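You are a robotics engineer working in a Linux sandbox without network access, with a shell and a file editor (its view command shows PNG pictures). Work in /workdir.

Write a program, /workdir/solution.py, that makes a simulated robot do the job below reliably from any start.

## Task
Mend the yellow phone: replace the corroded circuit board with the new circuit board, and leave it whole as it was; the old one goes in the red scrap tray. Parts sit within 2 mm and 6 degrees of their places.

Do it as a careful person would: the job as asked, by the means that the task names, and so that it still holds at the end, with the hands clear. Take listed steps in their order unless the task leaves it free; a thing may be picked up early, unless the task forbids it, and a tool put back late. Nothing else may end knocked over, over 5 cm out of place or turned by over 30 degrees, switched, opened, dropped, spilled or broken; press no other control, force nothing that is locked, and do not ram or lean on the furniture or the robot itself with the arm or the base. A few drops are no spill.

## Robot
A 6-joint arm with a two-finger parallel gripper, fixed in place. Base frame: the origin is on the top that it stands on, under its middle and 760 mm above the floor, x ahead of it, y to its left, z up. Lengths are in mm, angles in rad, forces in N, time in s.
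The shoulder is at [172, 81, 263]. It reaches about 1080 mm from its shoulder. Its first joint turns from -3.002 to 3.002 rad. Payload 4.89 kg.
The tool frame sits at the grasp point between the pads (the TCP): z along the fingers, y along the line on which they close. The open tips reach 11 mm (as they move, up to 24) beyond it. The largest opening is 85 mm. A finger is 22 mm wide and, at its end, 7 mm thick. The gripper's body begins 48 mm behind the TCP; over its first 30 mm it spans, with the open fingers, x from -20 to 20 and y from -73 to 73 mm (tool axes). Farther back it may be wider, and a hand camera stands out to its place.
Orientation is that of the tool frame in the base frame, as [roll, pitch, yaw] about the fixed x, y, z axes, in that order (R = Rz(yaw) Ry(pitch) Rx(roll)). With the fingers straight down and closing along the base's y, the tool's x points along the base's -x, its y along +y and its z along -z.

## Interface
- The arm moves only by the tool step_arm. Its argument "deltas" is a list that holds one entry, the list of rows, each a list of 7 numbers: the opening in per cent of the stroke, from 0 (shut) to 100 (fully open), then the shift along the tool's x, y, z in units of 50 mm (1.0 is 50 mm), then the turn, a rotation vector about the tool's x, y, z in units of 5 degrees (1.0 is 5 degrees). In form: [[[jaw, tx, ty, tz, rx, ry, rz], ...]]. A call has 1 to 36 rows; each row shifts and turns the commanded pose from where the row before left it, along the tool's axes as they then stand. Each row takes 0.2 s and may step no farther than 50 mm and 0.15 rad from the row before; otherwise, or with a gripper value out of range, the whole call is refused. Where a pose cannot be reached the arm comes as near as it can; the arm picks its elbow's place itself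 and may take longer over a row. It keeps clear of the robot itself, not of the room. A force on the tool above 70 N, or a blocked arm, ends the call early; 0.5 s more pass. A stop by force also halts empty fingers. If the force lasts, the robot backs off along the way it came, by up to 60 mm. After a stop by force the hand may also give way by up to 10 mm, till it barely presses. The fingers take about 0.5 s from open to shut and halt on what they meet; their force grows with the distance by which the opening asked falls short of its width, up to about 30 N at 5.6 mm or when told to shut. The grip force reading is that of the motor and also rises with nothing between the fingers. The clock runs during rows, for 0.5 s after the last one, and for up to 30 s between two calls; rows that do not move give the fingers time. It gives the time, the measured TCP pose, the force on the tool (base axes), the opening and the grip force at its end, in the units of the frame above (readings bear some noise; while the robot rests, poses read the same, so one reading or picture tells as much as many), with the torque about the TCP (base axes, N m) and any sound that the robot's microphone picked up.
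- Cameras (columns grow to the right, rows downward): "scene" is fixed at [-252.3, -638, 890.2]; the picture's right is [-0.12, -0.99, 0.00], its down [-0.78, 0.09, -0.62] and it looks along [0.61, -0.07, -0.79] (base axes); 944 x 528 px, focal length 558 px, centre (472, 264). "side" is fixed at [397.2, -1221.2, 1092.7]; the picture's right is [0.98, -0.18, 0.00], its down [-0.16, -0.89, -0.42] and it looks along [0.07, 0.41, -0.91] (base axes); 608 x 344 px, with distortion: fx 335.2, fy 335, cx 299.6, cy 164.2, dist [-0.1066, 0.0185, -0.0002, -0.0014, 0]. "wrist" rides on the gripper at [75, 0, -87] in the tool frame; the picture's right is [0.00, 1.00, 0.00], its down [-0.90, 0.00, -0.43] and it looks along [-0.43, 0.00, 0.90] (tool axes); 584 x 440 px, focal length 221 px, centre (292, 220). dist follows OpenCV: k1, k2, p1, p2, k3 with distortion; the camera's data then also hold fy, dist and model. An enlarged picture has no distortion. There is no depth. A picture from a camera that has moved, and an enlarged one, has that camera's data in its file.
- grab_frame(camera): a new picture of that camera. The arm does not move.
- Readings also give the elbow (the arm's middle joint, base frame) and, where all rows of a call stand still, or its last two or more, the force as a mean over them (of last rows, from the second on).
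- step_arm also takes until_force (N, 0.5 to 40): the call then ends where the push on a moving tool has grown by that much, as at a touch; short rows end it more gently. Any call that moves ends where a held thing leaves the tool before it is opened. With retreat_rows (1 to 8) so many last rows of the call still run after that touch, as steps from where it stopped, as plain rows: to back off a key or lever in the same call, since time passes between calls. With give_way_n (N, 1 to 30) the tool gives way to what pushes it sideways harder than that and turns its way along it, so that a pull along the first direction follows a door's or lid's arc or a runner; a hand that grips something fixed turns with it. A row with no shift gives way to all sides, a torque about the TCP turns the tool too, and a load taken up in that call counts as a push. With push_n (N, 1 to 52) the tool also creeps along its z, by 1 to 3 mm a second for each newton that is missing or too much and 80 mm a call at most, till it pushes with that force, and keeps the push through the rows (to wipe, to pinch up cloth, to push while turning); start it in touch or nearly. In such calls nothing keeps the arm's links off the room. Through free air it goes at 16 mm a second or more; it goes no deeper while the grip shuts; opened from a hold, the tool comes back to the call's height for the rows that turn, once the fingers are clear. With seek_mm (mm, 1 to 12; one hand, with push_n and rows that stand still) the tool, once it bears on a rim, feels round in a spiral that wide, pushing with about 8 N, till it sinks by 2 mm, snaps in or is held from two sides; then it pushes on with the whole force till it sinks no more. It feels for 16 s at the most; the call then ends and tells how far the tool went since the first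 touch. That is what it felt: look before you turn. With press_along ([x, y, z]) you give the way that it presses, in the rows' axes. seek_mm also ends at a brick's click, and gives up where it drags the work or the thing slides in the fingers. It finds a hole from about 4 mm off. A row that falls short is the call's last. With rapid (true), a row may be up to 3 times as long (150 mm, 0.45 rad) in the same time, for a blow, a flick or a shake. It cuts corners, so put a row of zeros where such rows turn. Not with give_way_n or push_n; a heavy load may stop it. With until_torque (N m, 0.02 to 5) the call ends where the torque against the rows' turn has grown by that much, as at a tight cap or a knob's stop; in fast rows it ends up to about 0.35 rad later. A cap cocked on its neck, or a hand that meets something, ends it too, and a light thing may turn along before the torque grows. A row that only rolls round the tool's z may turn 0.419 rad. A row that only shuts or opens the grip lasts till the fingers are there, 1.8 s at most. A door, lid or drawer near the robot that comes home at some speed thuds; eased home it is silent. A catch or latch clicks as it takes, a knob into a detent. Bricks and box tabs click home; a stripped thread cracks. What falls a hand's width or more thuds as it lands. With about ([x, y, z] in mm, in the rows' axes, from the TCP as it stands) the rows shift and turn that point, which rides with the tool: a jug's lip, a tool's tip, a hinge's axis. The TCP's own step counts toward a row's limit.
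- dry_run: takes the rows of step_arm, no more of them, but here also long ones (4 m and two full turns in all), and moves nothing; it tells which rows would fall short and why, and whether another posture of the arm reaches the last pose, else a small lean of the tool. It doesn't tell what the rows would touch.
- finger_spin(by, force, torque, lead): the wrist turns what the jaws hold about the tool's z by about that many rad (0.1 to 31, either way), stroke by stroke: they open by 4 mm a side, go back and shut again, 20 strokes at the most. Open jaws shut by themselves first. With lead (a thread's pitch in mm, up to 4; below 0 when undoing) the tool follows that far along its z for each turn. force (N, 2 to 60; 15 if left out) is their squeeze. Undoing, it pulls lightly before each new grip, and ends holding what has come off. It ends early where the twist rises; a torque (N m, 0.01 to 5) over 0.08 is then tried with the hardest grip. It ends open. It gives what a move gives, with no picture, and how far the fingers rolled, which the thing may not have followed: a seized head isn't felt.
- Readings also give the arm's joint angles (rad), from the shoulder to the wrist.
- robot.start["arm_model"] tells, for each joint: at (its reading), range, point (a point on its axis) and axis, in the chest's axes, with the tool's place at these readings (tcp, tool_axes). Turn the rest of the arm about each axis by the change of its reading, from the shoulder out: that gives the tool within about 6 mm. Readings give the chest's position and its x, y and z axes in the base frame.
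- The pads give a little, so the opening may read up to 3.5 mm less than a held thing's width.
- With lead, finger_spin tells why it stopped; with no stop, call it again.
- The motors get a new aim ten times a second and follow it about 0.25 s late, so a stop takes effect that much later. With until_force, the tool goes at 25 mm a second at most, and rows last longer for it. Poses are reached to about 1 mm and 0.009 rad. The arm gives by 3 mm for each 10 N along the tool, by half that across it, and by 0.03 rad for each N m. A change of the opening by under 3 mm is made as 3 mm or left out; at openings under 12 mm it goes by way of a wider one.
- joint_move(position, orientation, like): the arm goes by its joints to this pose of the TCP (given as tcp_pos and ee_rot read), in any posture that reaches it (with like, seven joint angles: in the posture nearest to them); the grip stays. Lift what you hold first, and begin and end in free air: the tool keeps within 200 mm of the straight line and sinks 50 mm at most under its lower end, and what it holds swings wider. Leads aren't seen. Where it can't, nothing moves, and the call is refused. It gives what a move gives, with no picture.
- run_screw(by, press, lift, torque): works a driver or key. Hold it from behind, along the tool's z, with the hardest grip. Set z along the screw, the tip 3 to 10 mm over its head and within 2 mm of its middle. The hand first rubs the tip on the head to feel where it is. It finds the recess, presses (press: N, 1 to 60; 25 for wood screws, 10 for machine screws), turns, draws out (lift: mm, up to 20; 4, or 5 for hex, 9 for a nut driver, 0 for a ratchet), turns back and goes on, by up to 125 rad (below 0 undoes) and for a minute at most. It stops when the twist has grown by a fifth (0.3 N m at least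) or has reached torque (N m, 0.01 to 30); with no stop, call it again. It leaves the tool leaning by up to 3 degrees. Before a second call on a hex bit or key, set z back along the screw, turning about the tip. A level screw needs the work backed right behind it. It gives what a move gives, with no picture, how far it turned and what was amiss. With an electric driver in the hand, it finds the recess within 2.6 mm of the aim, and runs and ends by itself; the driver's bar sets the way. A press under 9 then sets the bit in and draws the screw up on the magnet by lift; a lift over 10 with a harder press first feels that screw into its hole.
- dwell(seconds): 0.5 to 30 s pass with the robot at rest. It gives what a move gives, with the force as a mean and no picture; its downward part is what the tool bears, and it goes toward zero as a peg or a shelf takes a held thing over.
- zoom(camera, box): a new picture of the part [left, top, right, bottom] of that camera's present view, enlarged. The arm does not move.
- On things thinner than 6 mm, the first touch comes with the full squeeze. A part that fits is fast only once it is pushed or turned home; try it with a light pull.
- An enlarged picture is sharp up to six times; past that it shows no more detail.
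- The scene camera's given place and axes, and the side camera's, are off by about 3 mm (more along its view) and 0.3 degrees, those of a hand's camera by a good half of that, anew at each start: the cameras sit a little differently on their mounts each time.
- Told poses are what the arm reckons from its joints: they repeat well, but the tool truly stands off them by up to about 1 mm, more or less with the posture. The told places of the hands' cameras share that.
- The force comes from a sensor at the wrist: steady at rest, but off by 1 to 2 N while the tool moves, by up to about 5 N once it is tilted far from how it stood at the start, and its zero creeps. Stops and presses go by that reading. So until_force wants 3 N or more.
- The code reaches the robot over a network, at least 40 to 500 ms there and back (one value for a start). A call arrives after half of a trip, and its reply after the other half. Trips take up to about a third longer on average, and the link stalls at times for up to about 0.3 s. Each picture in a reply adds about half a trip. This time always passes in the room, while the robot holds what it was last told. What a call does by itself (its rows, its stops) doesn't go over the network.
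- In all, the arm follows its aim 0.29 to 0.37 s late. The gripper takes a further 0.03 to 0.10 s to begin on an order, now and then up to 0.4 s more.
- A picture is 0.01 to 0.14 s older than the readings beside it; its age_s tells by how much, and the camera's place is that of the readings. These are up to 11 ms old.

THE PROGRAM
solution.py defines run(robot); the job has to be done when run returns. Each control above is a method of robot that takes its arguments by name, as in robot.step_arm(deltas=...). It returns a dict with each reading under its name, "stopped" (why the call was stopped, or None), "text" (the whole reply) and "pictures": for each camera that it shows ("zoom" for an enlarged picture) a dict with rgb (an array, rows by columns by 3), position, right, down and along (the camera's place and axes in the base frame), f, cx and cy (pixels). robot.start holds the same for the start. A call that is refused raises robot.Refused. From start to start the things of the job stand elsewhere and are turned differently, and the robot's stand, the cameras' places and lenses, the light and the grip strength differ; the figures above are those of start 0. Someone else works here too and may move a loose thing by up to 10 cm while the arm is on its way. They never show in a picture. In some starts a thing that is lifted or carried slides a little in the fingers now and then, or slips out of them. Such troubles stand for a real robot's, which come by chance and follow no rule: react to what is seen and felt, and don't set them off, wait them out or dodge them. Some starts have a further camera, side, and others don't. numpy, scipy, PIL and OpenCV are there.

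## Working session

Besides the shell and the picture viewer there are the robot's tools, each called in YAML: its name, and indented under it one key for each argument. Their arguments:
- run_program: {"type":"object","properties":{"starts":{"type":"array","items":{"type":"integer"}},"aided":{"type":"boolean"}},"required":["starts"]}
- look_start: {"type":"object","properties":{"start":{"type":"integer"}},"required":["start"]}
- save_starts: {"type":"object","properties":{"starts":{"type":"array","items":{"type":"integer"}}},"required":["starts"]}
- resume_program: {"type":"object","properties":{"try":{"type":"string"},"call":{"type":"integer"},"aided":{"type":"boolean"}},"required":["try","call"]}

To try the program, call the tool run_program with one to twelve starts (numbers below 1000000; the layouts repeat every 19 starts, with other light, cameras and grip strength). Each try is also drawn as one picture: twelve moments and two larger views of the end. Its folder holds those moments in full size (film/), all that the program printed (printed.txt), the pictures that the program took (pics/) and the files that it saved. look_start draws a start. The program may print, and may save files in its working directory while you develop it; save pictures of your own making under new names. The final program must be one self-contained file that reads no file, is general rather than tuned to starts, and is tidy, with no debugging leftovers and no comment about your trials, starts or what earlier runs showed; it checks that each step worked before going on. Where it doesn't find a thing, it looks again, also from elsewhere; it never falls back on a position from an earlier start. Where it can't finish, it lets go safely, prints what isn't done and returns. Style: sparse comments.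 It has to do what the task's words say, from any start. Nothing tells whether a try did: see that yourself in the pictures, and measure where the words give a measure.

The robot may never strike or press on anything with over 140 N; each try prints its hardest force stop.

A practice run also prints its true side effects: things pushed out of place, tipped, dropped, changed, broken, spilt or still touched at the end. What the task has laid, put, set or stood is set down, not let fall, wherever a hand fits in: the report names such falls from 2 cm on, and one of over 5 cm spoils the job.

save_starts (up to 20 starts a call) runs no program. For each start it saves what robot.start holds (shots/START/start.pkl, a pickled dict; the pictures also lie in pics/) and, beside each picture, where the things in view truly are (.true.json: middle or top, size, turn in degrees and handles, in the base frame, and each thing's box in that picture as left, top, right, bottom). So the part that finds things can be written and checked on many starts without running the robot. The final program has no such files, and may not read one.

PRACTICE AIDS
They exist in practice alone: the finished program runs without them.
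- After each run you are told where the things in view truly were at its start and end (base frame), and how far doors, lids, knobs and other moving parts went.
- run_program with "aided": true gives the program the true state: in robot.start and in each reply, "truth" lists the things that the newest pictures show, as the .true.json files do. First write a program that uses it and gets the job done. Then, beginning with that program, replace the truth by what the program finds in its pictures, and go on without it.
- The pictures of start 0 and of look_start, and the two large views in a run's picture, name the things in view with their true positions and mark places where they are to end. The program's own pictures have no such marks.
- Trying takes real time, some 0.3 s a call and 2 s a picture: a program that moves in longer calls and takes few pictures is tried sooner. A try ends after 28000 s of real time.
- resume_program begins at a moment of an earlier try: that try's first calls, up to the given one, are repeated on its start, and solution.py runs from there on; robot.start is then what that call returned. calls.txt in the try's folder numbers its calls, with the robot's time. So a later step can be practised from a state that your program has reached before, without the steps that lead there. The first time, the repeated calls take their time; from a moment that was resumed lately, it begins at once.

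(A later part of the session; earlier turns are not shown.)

View /tmp/m_scene.png

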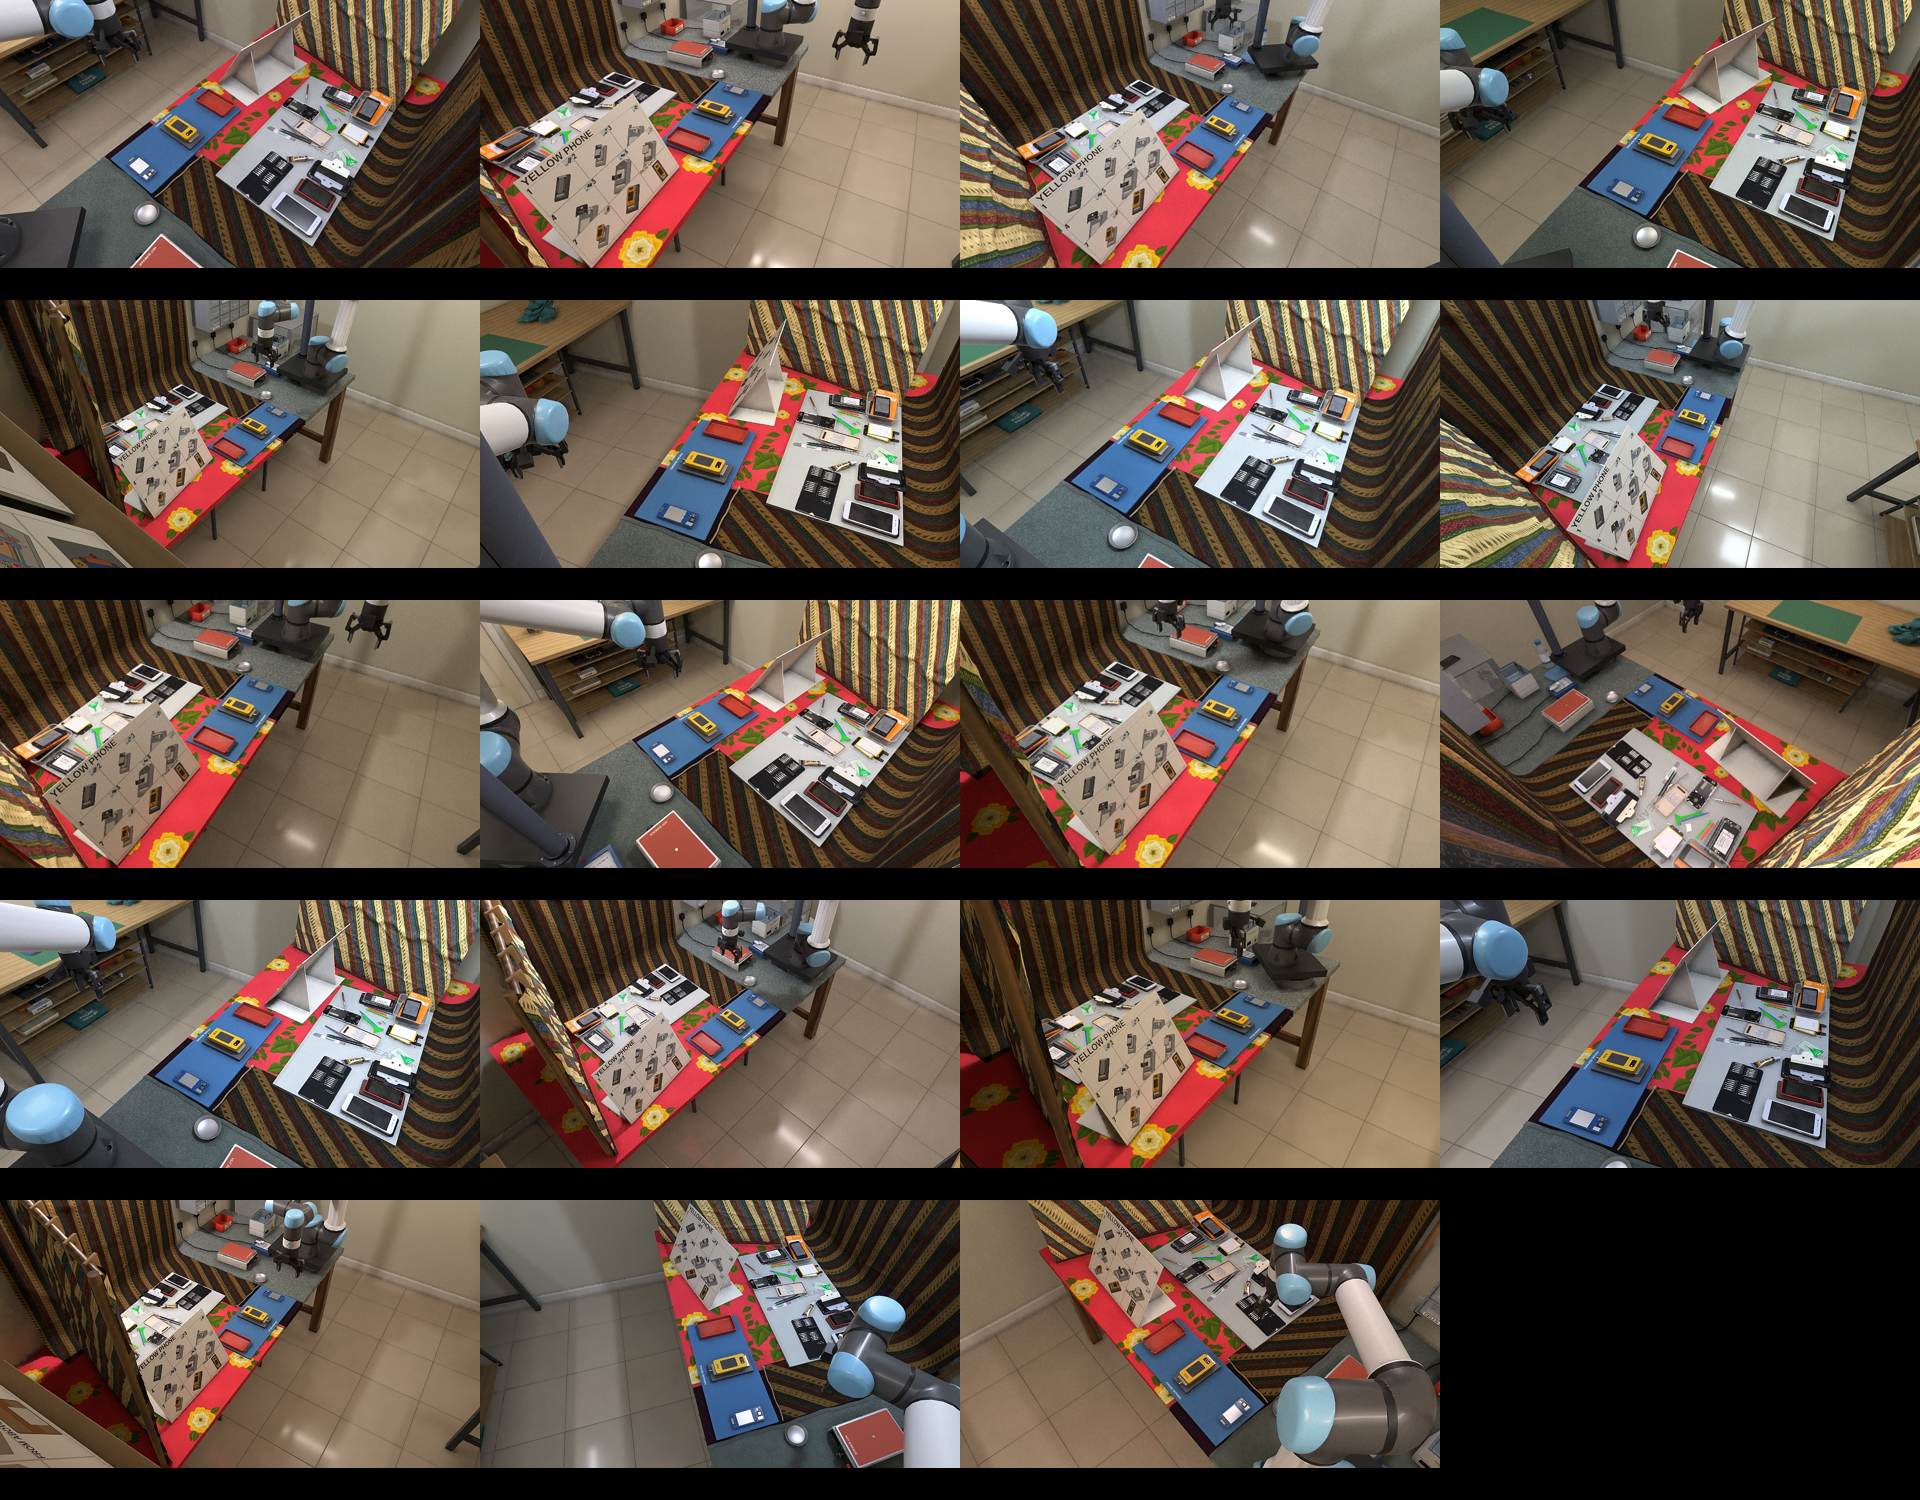

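View /tmp/m_wrist.png

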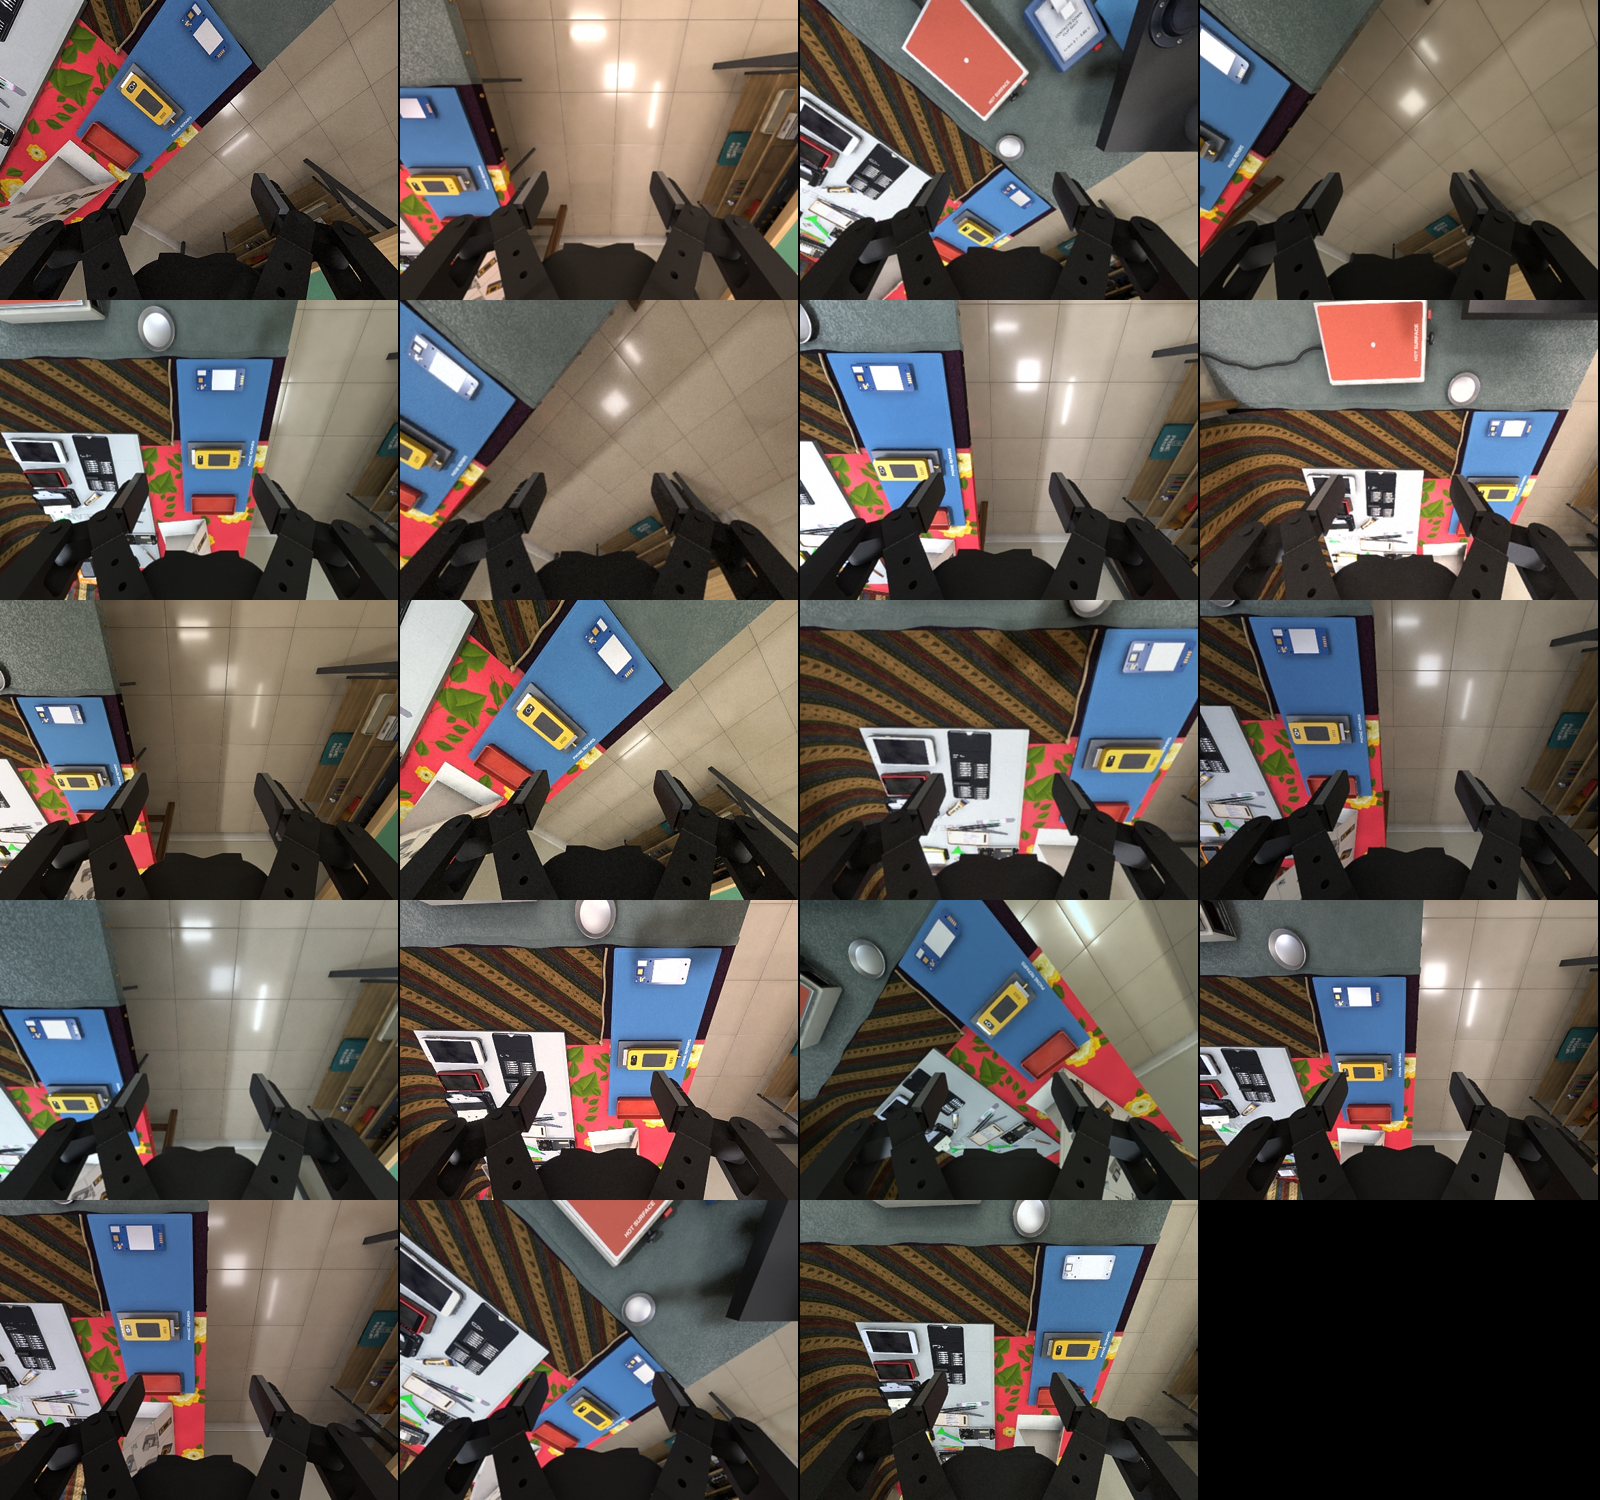

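```bash
cd /workdir; mkdir -p dev; cat > dev/base.py <<'EOF'
import numpy as np, cv2, pickle
from scipy.spatial.transform import Rotation as Rot

def Rof(r): return Rot.from_euler('xyz', r['ee_rot']).as_matrix()
def down(yaw):
    c,s=np.cos(yaw),np.sin(yaw)
    return np.array([[c,s,0],[s,-c,0],[0,0,-1.]])
def proj(p,X):
    d=np.asarray(X,float)-p['position']
    z=d@p['along']
    return np.stack([p['cx']+p['f']*(d@p['right'])/z,p['cy']+p['f']*(d@p['down'])/z],-1)
class Arm:
    def __init__(s,robot):
        s.robot=robot; s.r=robot.start
        s.p=np.array(s.r['tcp_pos'],float); s.R=Rof(s.r); s.jaw=100.
    def rows(s,p,R,step=45.,turn=.14,n=None):
        rv=Rot.from_matrix(s.R.T@R).as_rotvec()
        n=n or max(1,int(np.ceil(max(np.linalg.norm(p-s.p)/step,np.linalg.norm(rv)/turn))))
        out=[]
        for i in range(n):
            Ri=s.R@Rot.from_rotvec(rv*i/n).as_matrix()
            out.append([s.jaw,*(Ri.T@(p-s.p)/n/50),*(rv/n/np.radians(5))])
        s.p=np.array(p,float); s.R=R
        return out
    def call(s,rows,**k):
        for i in range(0,len(rows),36):
            s.r=s.robot.step_arm(deltas=[[[float(v) for v in r] for r in rows[i:i+36]]],**k)
            if s.r['stopped']: break
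        print('>',s.r['text'].replace('\n',' | '))
        return s.r
    def go(s,p,R=None,step=45.,**k):
        return s.call(s.rows(np.array(p,float),s.R if R is None else R,step),**k)
EOF
cat dev/base.py > solution.py; cat >> solution.py <<'EOF'
def run(robot):
    a=Arm(robot)
    print(robot.start.get('truth'))
    for b in ([0,170,400,528],[60,280,230,430],[170,210,340,360],[100,370,270,520],[220,280,390,430]):
        r=robot.zoom(camera='scene',box=b); print(r['text'])
    r=robot.zoom(camera='scene',box=[410,170,550,270])
    a.go([630,-20,250],down(np.pi))
    print(a.r.keys(), a.r['pictures'].keys())
    robot.grab_frame(camera='wrist')
    a.go([660,-20,110])
    robot.grab_frame(camera='wrist')
    robot.zoom(camera='wrist',box=[142,60,442,260])
    a.go([630,-20,130],down(np.pi/2))
    robot.grab_frame(camera='wrist')
    robot.zoom(camera='wrist',box=[142,20,442,320])
    a.go([455,-20,90+60],down(np.pi))
    a.go([455,-20,80],down(np.pi))
    robot.zoom(camera='wrist',box=[142,60,442,260])
EOF
```

```text
(no output)
```

run_program:
  starts: [1]
  aided: true

```text
start 1: the program ran to its end; ended at 20 s after 17 calls; force stops 0; side effects: none; picture: runs/002_start1/film.png
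truly, at the start (base frame, mm): new circuit board middle [425.0, -20.0, 17.0], turned 180.0 degrees; phone shell middle [630.0, -20.0, 43.0], turned 180.0 degrees; red scrap tray top [830.0, -20.0, 12.0], turned 180.0 degrees
truly, at the end (base frame, mm): new circuit board middle [425.0, -20.0, 17.0], turned 180.0 degrees; phone shell middle [630.0, -20.0, 43.0], turned 180.0 degrees; red scrap tray top [830.0, -20.0, 12.0], turned 180.0 degrees; phone holder middle [630.0, -20.0, 26.0], turned 180.0 degrees; blue repair mat middle [630.0, -10.0, 8.0], turned 180.0 degrees; screw dish middle [325.0, -165.0, 7.0], turned 180.0 degrees; temperature dial middle [222.0, -263.0, 30.0], turned to 0.0 degrees (shut 0.0, open 120.0); scrap tray middle [830.0, -20.0, 19.0], turned 180.0 degrees; wallet flap middle [595.0, -389.0, 13.0], turned to 0.0 degrees (shut 178.0, open 0.0); star bit middle [658.0, -362.0, 16.0], turned 177.0 degrees; cross bit middle [666.0, -364.0, 16.0], turned 177.0 degrees; flat bit middle [673.0, -364.0, 16.0], turned 177.0 degrees; star bit middle [681.0, -363.0, 16.0], turned 177.0 degrees; warming plate middle [240.0, -380.0, 35.0], turned -178.0 degrees
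truly, parts that move: wallet flap turns from 178 (shut) to 0 (open) degrees: 0 at the start, 0 to 0 on the way, 0 at the end; tweezer leg turns from 0 (shut) to 3 (open) degrees: -0 at the start, -0 to -0 on the way, -0 at the end; temperature dial turns from 0 (shut) to 120 (open) degrees: 0 at the start, 0 to 0 on the way, 0 at the end
 of its own
3.52 times; it has an f, cx and cy of its own
> t: 6.5 | tcp_pos: [629.1, -19.8, 249.7] | ee_rot: [3.14, -0.003, 3.141] | wrist_force: [0.0, -0.7, 0.1] | wrist_torque: [0.1, 0.01, 0.01] | width: 85.2 | gripper_force: 0.1 | joint angles: [-0.272, 0.255, 0.0, 1.799, 2.051, 1.571, -0.272] | elbow: [164.9, -21.9, 674.0] | joints allow a turn about the tool's z of: [3.316, -2.793] | chest position: [-0.1, 0.1, 263.0] | chest axes: [[1.0, -0.0001, 0.0], [0.0001, 1.0, 0.0], [0.0, 0.0, 1.0]]
dict_keys(['stopped', 'text', 't', 'tcp_pos', 'ee_rot', 'wrist_force', 'wrist_torque', 'width', 'gripper_force', 'joint angles', 'elbow', "joints allow a turn about the tool's z of", 'chest position', 'chest axes', 'truth', 'pictures']) dict_keys([])
> t: 8.9 | tcp_pos: [659.1, -19.3, 110.4] | ee_rot: [-3.14, -0.003, -3.141] | wrist_force: [0.0, -0.6, 0.8] | wrist_torque: [0.08, 0.0, 0.01] | width: 85.2 | gripper_force: 0.1 | joint angles: [-0.257, 0.518, 0.0, 1.847, 2.361, 1.573, -0.257] | elbow: [264.8, -47.1, 632.0] | joints allow a turn about the tool's z of: [3.316, -2.793] | chest position: [-0.1, 0.1, 263.0] | chest axes: [[1.0, 0.0, 0.0], [0.0, 1.0, 0.0], [0.0, 0.0, 1.0]]
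> t: 13.4 | tcp_pos: [628.8, -19.4, 130.9] | ee_rot: [3.142, -0.002, 1.571] | wrist_force: [0.4, -0.7, -0.1] | wrist_torque: [0.12, 0.05, -0.01] | width: 85.2 | gripper_force: 0.1 | joint angles: [-0.272, 0.426, 0.0, 1.929, 2.354, 1.569, 1.299] | elbow: [230.9, -40.1, 650.0] | joints allow a turn about the tool's z of: [1.745, -4.363] | chest position: [-0.1, 0.1, 263.0] | chest axes: [[1.0, 0.0, 0.0], [0.0, 1.0, 0.0], [0.0, 0.0, 1.0]]
> t: 17.8 | tcp_pos: [453.6, -19.5, 150.5] | ee_rot: [-3.141, -0.002, 3.14] | wrist_force: [-0.1, -0.1, 0.9] | wrist_torque: [0.02, -0.02, 0.01] | width: 85.2 | gripper_force: 0.0 | joint angles: [-0.396, 0.031, 0.0, 2.393, 2.421, 1.571, -0.394] | elbow: [74.9, 1.1, 687.8] | joints allow a turn about the tool's z of: [3.316, -2.618] | chest position: [-0.1, 0.1, 263.0] | chest axes: [[1.0, 0.0, 0.0], [0.0, 1.0, 0.0], [0.0, 0.0, 1.0]]
> t: 19.3 | tcp_pos: [454.0, -19.5, 81.1] | ee_rot: [3.14, 0.0, 3.14] | wrist_force: [0.5, -0.7, 0.5] | wrist_torque: [0.09, 0.07, 0.0] | width: 85.2 | gripper_force: 0.2 | joint angles: [-0.396, 0.237, 0.0, 2.452, 2.688, 1.571, -0.394] | elbow: [155.1, -31.9, 675.8] | joints allow a turn about the tool's z of: [3.316, -2.618] | chest position: [-0.1, 0.1, 263.0] | chest axes: [[1.0, 0.0, 0.0], [0.0, 1.0, 0.0], [0.0, 0.0, 1.0]]
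```

```bash
cd /workdir; ls -R runs/002_start1; cat runs/002_start1/calls.txt | cut -c1-200; head -c 1500 runs/002_start1/printed.txt; python3 -c "
from PIL import Image
import glob
for f in sorted(glob.glob('runs/002_start1/pics/*.png')): print(f,Image.open(f).size, open(f[:-4]+'.json').read())"
```

```text
runs/002_start1:
calls.txt
film
film.png
pics
printed.txt
solution.py

runs/002_start1/film:
00_0s.png
01_0s.png
02_7s.png
03_7s.png
04_7s.png
05_13s.png
06_13s.png
07_19s.png
08_19s.png
09_19s.png
10_20s.png
11_20s.png

runs/002_start1/pics:
000_scene.json
000_scene.png
000_side.json
000_side.png
000_wrist.json
000_wrist.png
001_zoom.json
001_zoom.png
002_zoom.json
002_zoom.png
003_zoom.json
003_zoom.png
004_zoom.json
004_zoom.png
005_zoom.json
005_zoom.png
006_zoom.json
006_zoom.png
009_wrist.json
009_wrist.png
011_wrist.json
011_wrist.png
012_zoom.json
012_zoom.png
015_wrist.json
015_wrist.png
016_zoom.json
016_zoom.png
020_zoom.json
020_zoom.png
1 0.2 s zoom
2 0.7 s zoom
3 1.3 s zoom
4 1.9 s zoom
5 2.4 s zoom
6 2.9 s zoom
7 6.5 s step_arm
8 6.9 s grab_frame
9 8.9 s step_arm
10 9.2 s grab_frame
11 9.8 s zoom
12 13.4 s step_arm
13 13.7 s grab_frame
14 14.2 s zoom
15 17.8 s step_arm
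16 19.3 s step_arm
17 19.6 s zoom
[{'name': 'new circuit board', 'centre': [425.0, -20.0, 17.0], 'size': [51.0, 118.0, 3.0], 'yaw': 180.0, 'tilt': 0, 'foot_top_z': [15.0, 18.0]}, {'name': 'phone shell', 'centre': [630.0, -20.0, 43.0], 'size': [58.0, 124.0, 14.0], 'yaw': 180.0, 'tilt': 0, 'foot_top_z': [36.0, 50.0]}, {'name': 'red scrap tray', 'top': [830.0, -20.0, 12.0], 'size': [79.0, 149.0], 'yaw': 180.0}]
1.47 times; it has an f, cx and cy of its own
3.52 times; it has an f, cx and cy of its own
3.52 times; it has an f, cx and cy of its own
3.52 times; it has an f, cx and cy of its own
3.52 times; it has an f, cx and cy of its own
> t: 6.5 | tcp_pos: [629.1, -19.8, 249.7] | ee_rot: [3.14, -0.003, 3.141] | wrist_force: [0.0, -0.7, 0.1] | wrist_torque: [0.1, 0.01, 0.01] | width: 85.2 | gripper_force: 0.1 | joint angles: [-0.272, 0.255, 0.0, 1.799, 2.051, 1.571, -0.272] | elbow: [164.9, -21.9, 674.0] | joints allow a turn about the tool's z of: [3.316, -2.793] | chest position: [-0.1, 0.1, 263.0] | chest axes: [[1.0, -0.0001, 0.0], [0.0001, 1.0, 0.0], [0.0, 0.0, 1.0]]
dict_keys(['stopped', 'text', 't', 'tcp_pos', 'ee_rot', 'wrist_force', 'wrist_torque', 'width', 'gripper_force', 'joint angles', 'elbow', "joints allow a turn about the tool's z of", 'chest position', 'chest axes', 'truth', 'pictures']) dict_keys([])
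> t: 8.9 | tcp_pos: [659.1, -19.3, 110.4] | ee_rot: [-3.14, -0.003, -3.141] | wrist_force: [0.0, -0.6, 0.8] | wrist_torque: [0.08, 0.0, 0.01] | width: 85.2 | gripper_force: 0.1 | joint angles: [-0.2runs/002_start1/pics/000_scene.png (944, 528) {"position": [1577.2, 510.2, 819.1], "right": [-0.4676, 0.884, 0.0], "down": [0.5754, 0.3043, -0.7592], "along": [-0.6711, -0.3549, -0.6509], "f": 628.0, "cx": 472.0, "cy": 264.0, "age_s": 0.046}
runs/002_start1/pics/000_side.png (608, 344) {"position": [546.3, -270.4, 1268.6], "right": [0.7676, -0.6409, 0.0], "down": [-0.627, -0.7509, -0.2074], "along": [0.1329, 0.1592, -0.9783], "f": 316.8, "cx": 299.6, "cy": 164.2, "fy": 316.6, "dist": [-0.1066, 0.0185, -0.0002, -0.0014, 0], "model": "radial", "age_s": 0.033}
runs/002_start1/pics/000_wrist.png (584, 440) {"position": [362.3, 435.1, 375.9], "right": [0.0011, 1.0, -0.0032], "down": [0.9029, 0.0003, 0.4299], "along": [0.4299, -0.0033, -0.9029], "f": 220.9, "cx": 292.0, "cy": 220.0, "age_s": 0.035}
runs/002_start1/pics/001_zoom.png (944, 528) {"position": [1577.2, 510.2, 819.1], "right": [-0.4676, 0.884, 0.0], "down": [0.5754, 0.3043, -0.7592], "along": [-0.6711, -0.3549, -0.6509], "f": 926.1, "cx": 696.1, "cy": 138.6, "age_s": 0.036}
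runs/002_start1/pics/002_zoom.png (944, 528) {"position": [1577.2, 510.2, 819.1], "right": [-0.4676, 0.884, 0.0], "down": [0.5754, 0.3043, -0.7592], "along": [-0.6711, -0.3549, -0.6509], "f": 2210.4, "cx": 1623.0, "cy": -56.3, "age_s": 0.045}
runs/002_start1/pics/003_zoom.png (944, 528) {"position": [1577.2, 510.2, 819.1], "right": [-0.4676, 0.884, 0.0], "down": [0.5754, 0.3043, -0.7592], "along": [-0.6711, -0.3549, -0.6509], "f": 2210.4, "cx": 1235.8, "cy": 190.1, "age_s": 0.048}
runs/002_start1/pics/004_zoom.png (944, 528) {"position": [1577.2, 510.2, 819.1], "right": [-0.4676, 0.884, 0.0], "down": [0.5754, 0.3043, -0.7592], "along": [-0.6711, -0.3549, -0.6509], "f": 2210.4, "cx": 1482.2, "cy": -373.1, "age_s": 0.054}
runs/002_start1/pics/005_zoom.png (944, 528) {"position": [1577.2, 510.2, 819.1], "right": [-0.4676, 0.884, 0.0], "down": [0.5754, 0.3043, -0.7592], "along": [-0.6711, -0.3549, -0.6509], "f": 2210.4, "cx": 1059.8, "cy": -56.3, "age_s": 0.053}
runs/002_start1/pics/006_zoom.png (944, 528) {"position": [1577.2, 510.2, 819.1], "right": [-0.4676, 0.884, 0.0], "down": [0.5754, 0.3043, -0.7592], "along": [-0.6711, -0.3549, -0.6509], "f": 3315.6, "cx": 429.8, "cy": 496.3, "age_s": 0.022}
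runs/002_start1/pics/009_wrist.png (584, 440) {"position": [553.8, -20.0, 337.9], "right": [0.001, 1.0, -0.0019], "down": [0.9035, -0.0001, 0.4287], "along": [0.4287, -0.0022, -0.9035], "f": 220.9, "cx": 292.0, "cy": 220.0, "age_s": 0.036}
runs/002_start1/pics/011_wrist.png (584, 440) {"position": [584.2, -19.6, 198.3], "right": [0.0008, 1.0, -0.002], "down": [0.9035, 0.0001, 0.4286], "along": [0.4286, -0.0021, -0.9035], "f": 220.9, "cx": 292.0, "cy": 220.0, "age_s": 0.026}
runs/002_start1/pics/012_zoom.png (584, 440) {"position": [584.1, -19.6, 198.4], "right": [0.0009, 1.0, -0.002], "down": [0.9034, -0.0, 0.4287], "along": [0.4287, -0.0022, -0.9034], "f": 430.0, "cx": 292.0, "cy": 336.8, "age_s": 0.048}
runs/002_start1/pics/015_wrist.png (584, 440) {"position": [628.7, 55.3, 218.9], "right": [1.0, -0.0001, -0.0007], "down": [0.0003, -0.9029, 0.4299], "along": [-0.0007, -0.4299, -0.9029], "f": 220.9, "cx": 292.0, "cy": 220.0, "age_s": 0.039}
runs/002_start1/pics/016_zoom.png (584, 440) {"position": [628.6, 55.3, 218.8], "right": [1.0, 0.0005, -0.0009], "down": [0.0009, -0.9028, 0.4299], "along": [-0.0006, -0.4299, -0.9028], "f": 323.9, "cx": 292.0, "cy": 293.3, "age_s": 0.041}
runs/002_start1/pics/020_zoom.png (584, 440) {"position": [378.5, -19.2, 169.0], "right": [0.0022, 1.0, 0.0002], "down": [0.9026, -0.0021, 0.4306], "along": [0.4306, -0.0008, -0.9026], "f": 430.0, "cx": 292.0, "cy": 336.8, "age_s": 0.042}
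```

```bash
cd /workdir; cat > dev/card.py <<'EOF'
import cv2, numpy as np, json
d='runs/002_start1/pics/'
K=lambda j:np.array([[j['f'],0,j['cx']],[0,j['f'],j['cy']],[0,0,1]])
j0=json.load(open(d+'000_scene.json'))
S=5
big=cv2.resize(cv2.imread(d+'000_scene.png'),None,fx=S,fy=S,interpolation=cv2.INTER_CUBIC)
for n in (1,2,3,4,5):
    j=json.load(open(d+f'00{n}_zoom.json')); im=cv2.imread(d+f'00{n}_zoom.png')
    H=np.diag([S,S,1])@K(j0)@np.linalg.inv(K(j))
    w=cv2.warpPerspective(im,H,big.shape[1::-1],flags=cv2.INTER_CUBIC); m=cv2.warpPerspective(np.ones(im.shape[:2],np.uint8),H,big.shape[1::-1])
    m=cv2.erode(m,np.ones((7,7)))
    big[m>0]=w[m>0]
cv2.imwrite('/tmp/big.png',big[170*S:,40*S:400*S])
EOF
python3 dev/card.py
```

```text
(no output)
```

View /tmp/big.png

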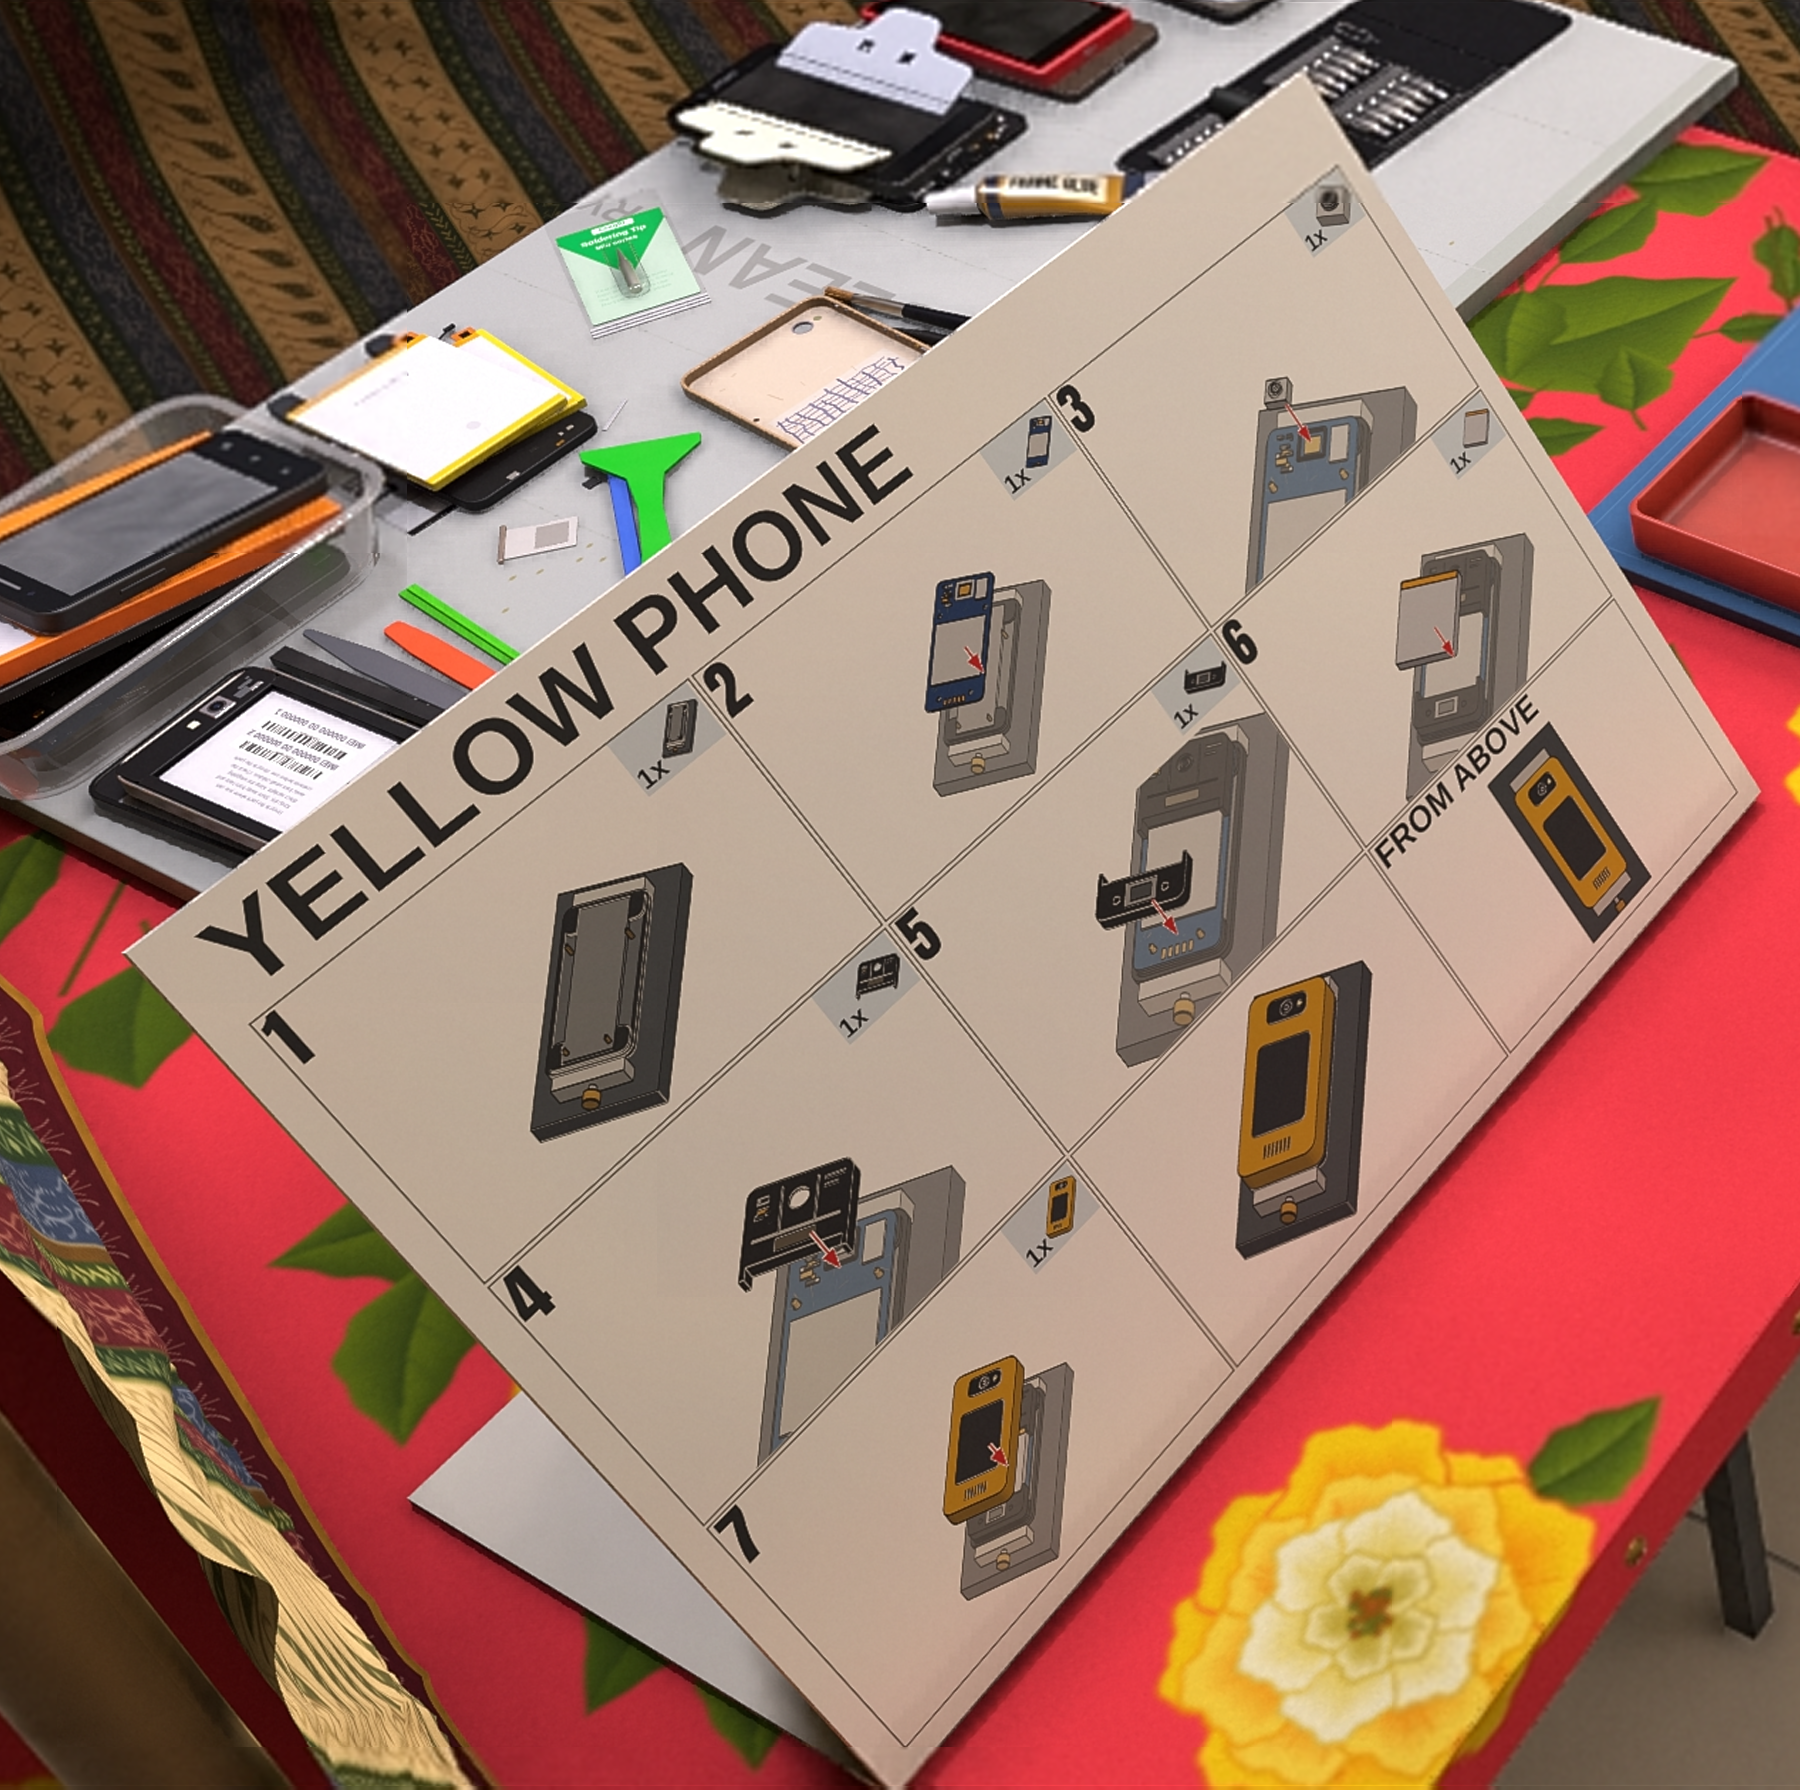

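View /workdir/runs/002_start1/pics/012_zoom.png

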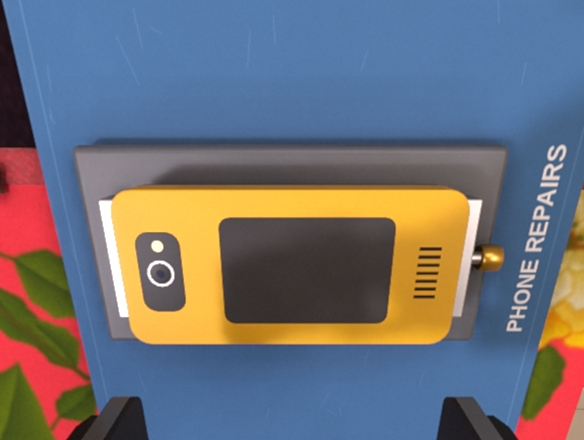

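View /workdir/runs/002_start1/pics/006_zoom.png

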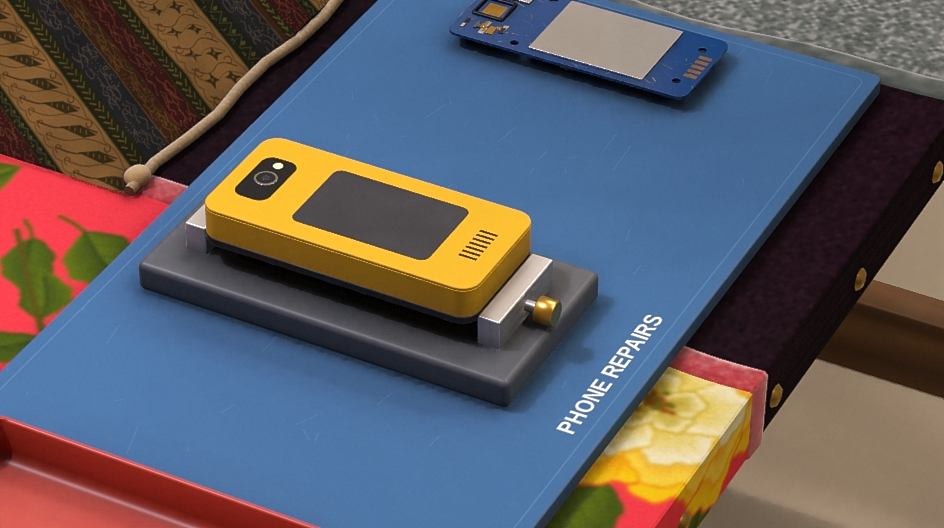

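View /workdir/runs/002_start1/pics/016_zoom.png

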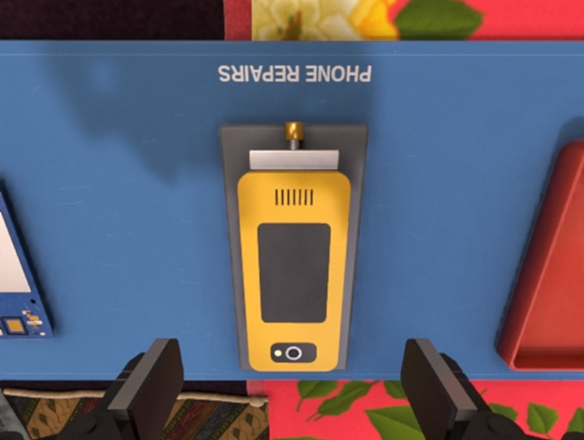

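View /workdir/runs/002_start1/pics/020_zoom.png

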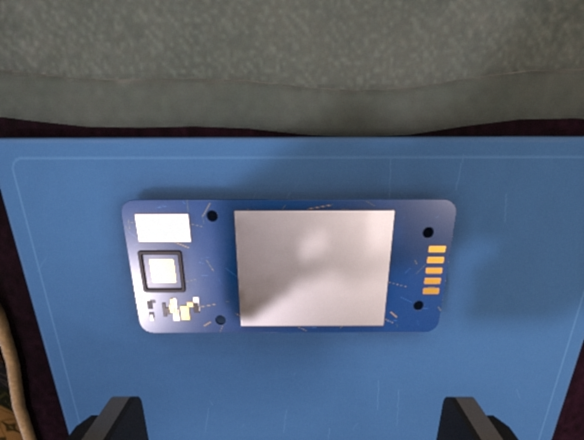

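```bash
cd /workdir; cat dev/base.py > solution.py; cat >> solution.py <<'EOF'
def run(robot):
    a=Arm(robot)
    for cx,cy in ((162,370),(238,306),(303,262),(210,425),(275,345),(332,300),(240,465),(300,390),(352,335)):
        r=robot.zoom(camera='scene',box=[cx-78,cy-44,cx+78,cy+44])
    a.go([630,-20,150],down(np.pi/2))
    # side-on looks at the phone
    for yaw,tilt,pos in ((np.pi,0.9,[630-10,-20,160]),):
        pass
    a.go([630,-20,80])
    robot.grab_frame(camera='wrist')
    a.jaw=85
    a.go([630,-20,55])
    robot.grab_frame(camera='wrist')
    robot.zoom(camera='scene',box=[400,180,556,268])
    a.jaw=60
    a.call([[60,0,0,0,0,0,0]]*3)
    robot.zoom(camera='scene',box=[400,180,556,268])
    for k in range(6):
        a.go(a.p+[0,0,2])
    robot.zoom(camera='scene',box=[400,180,556,268])
    a.go(a.p+[0,0,30])
    robot.zoom(camera='scene',box=[400,180,556,268])
    robot.grab_frame(camera='wrist')
EOF
```

```text
(no output)
```

run_program:
  starts: [1]
  aided: true

```text
start 1: the program ran to its end; ended at 28 s after 27 calls; force stops 0; side effects: fix shell is still touched; picture: runs/003_start1/film.png
truly, at the start (base frame, mm): new circuit board middle [425.0, -20.0, 17.0], turned 180.0 degrees; phone shell middle [630.0, -20.0, 43.0], turned 180.0 degrees; red scrap tray top [830.0, -20.0, 12.0], turned 180.0 degrees
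truly, at the end (base frame, mm): new circuit board middle [425.0, -20.0, 17.0], turned 180.0 degrees; camera block middle [630.0, -67.0, 43.0], turned 180.0 degrees; battery pack middle [630.0, -11.0, 44.0], turned 180.0 degrees; camera cover middle [630.0, -57.0, 44.0], turned 180.0 degrees; loudspeaker middle [630.0, 26.0, 44.0], turned 180.0 degrees; phone shell middle [630.0, -20.0, 83.0], turned -180.0 degrees; corroded circuit board middle [630.0, -20.0, 40.0], turned 180.0 degrees; red scrap tray top [830.0, -20.0, 12.0], turned 180.0 degrees; phone holder middle [630.0, -20.0, 26.0], turned 180.0 degrees; blue repair mat middle [630.0, -10.0, 8.0], turned 180.0 degrees; scrap tray middle [830.0, -20.0, 19.0], turned 180.0 degrees; screw dish middle [325.0, -165.0, 7.0], turned 180.0 degrees; wallet flap middle [595.0, -389.0, 13.0], turned to 0.0 degrees (shut 178.0, open 0.0); bit wallet middle [698.0, -395.0, 18.0], turned 177.0 degrees; opening strip middle [869.0, -330.0, 12.0], turned -175.0 degrees; tweezer leg middle [917.0, -339.0, 16.0], turned to -0.0 degrees (shut 0.0, open 3.0)
truly, parts that move: wallet flap turns from 178 (shut) to 0 (open) degrees: 0 at the start, 0 to 0 on the way, 0 at the end; tweezer leg turns from 0 (shut) to 3 (open) degrees: -0 at the start, -0 to -0 on the way, -0 at the end
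, 0.04, -0.01] | width: 58.1 | gripper_force: 26.1 | joint angles: [-0.272, 0.567, 0.0, 1.96, 2.525, 1.571, 1.299] | elbow: [281.8, -54.9, 621.9] | joints allow a turn about the tool's z of: [1.745, -4.363] | chest position: [-0.1, 0.1, 263.0] | chest axes: [[1.0, 0.0, 0.0], [0.0, 1.0, 0.0], [0.0, 0.0, 1.0]] | heard: pop
> t: 21.2 | tcp_pos: [629.4, -20.2, 61.5] | ee_rot: [-3.14, 0.0, 1.571] | wrist_force: [0.1, -0.5, 0.0] | wrist_torque: [0.08, 0.03, -0.02] | width: 58.1 | gripper_force: 25.9 | joint angles: [-0.272, 0.562, 0.0, 1.96, 2.52, 1.571, 1.299] | elbow: [279.8, -54.1, 623.1] | joints allow a turn about the tool's z of: [1.745, -4.363] | chest position: [-0.1, 0.1, 263.0] | chest axes: [[1.0, 0.0, 0.0], [0.0, 1.0, 0.0], [0.0, 0.0, 1.0]]
> t: 22.5 | tcp_pos: [629.7, -20.2, 63.2] | ee_rot: [-3.14, 0.0, 1.571] | wrist_force: [0.4, -0.5, 0.4] | wrist_torque: [0.07, 0.06, -0.03] | width: 58.1 | gripper_force: 26.0 | joint angles: [-0.272, 0.559, 0.0, 1.958, 2.515, 1.571, 1.299] | elbow: [278.9, -53.8, 623.8] | joints allow a turn about the tool's z of: [1.745, -4.363] | chest position: [-0.1, 0.1, 263.0] | chest axes: [[1.0, 0.0, 0.0], [0.0, 1.0, 0.0], [0.0, 0.0, 1.0]]
> t: 23.7 | tcp_pos: [629.8, -20.1, 65.3] | ee_rot: [-3.14, 0.0, 1.571] | wrist_force: [0.5, -0.2, 0.0] | wrist_torque: [0.01, 0.07, -0.02] | width: 58.1 | gripper_force: 25.5 | joint angles: [-0.272, 0.555, 0.0, 1.958, 2.512, 1.571, 1.299] | elbow: [276.9, -53.2, 623.9] | joints allow a turn about the tool's z of: [1.745, -4.363] | chest position: [-0.1, 0.1, 263.0] | chest axes: [[1.0, 0.0, 0.0], [0.0, 1.0, 0.0], [0.0, 0.0, 1.0]]
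> t: 24.9 | tcp_pos: [629.8, -20.0, 67.3] | ee_rot: [-3.14, 0.0, 1.571] | wrist_force: [0.9, -0.4, -0.4] | wrist_torque: [0.05, 0.12, -0.02] | width: 58.1 | gripper_force: 25.7 | joint angles: [-0.272, 0.55, 0.0, 1.958, 2.506, 1.571, 1.299] | elbow: [276.0, -53.1, 625.0] | joints allow a turn about the tool's z of: [1.745, -4.363] | chest position: [-0.1, 0.1, 263.0] | chest axes: [[1.0, 0.0, 0.0], [0.0, 1.0, 0.0], [0.0, 0.0, 1.0]]
> t: 26.7 | tcp_pos: [629.8, -20.1, 97.5] | ee_rot: [-3.14, 0.0, 1.571] | wrist_force: [0.8, -0.6, 0.1] | wrist_torque: [0.07, 0.11, -0.01] | width: 58.1 | gripper_force: 26.4 | joint angles: [-0.272, 0.49, 0.0, 1.946, 2.435, 1.571, 1.299] | elbow: [255.2, -46.8, 638.1] | joints allow a turn about the tool's z of: [1.745, -4.363] | chest position: [-0.1, 0.1, 263.0] | chest axes: [[1.0, 0.0, 0.0], [0.0, 1.0, 0.0], [0.0, 0.0, 1.0]]
```

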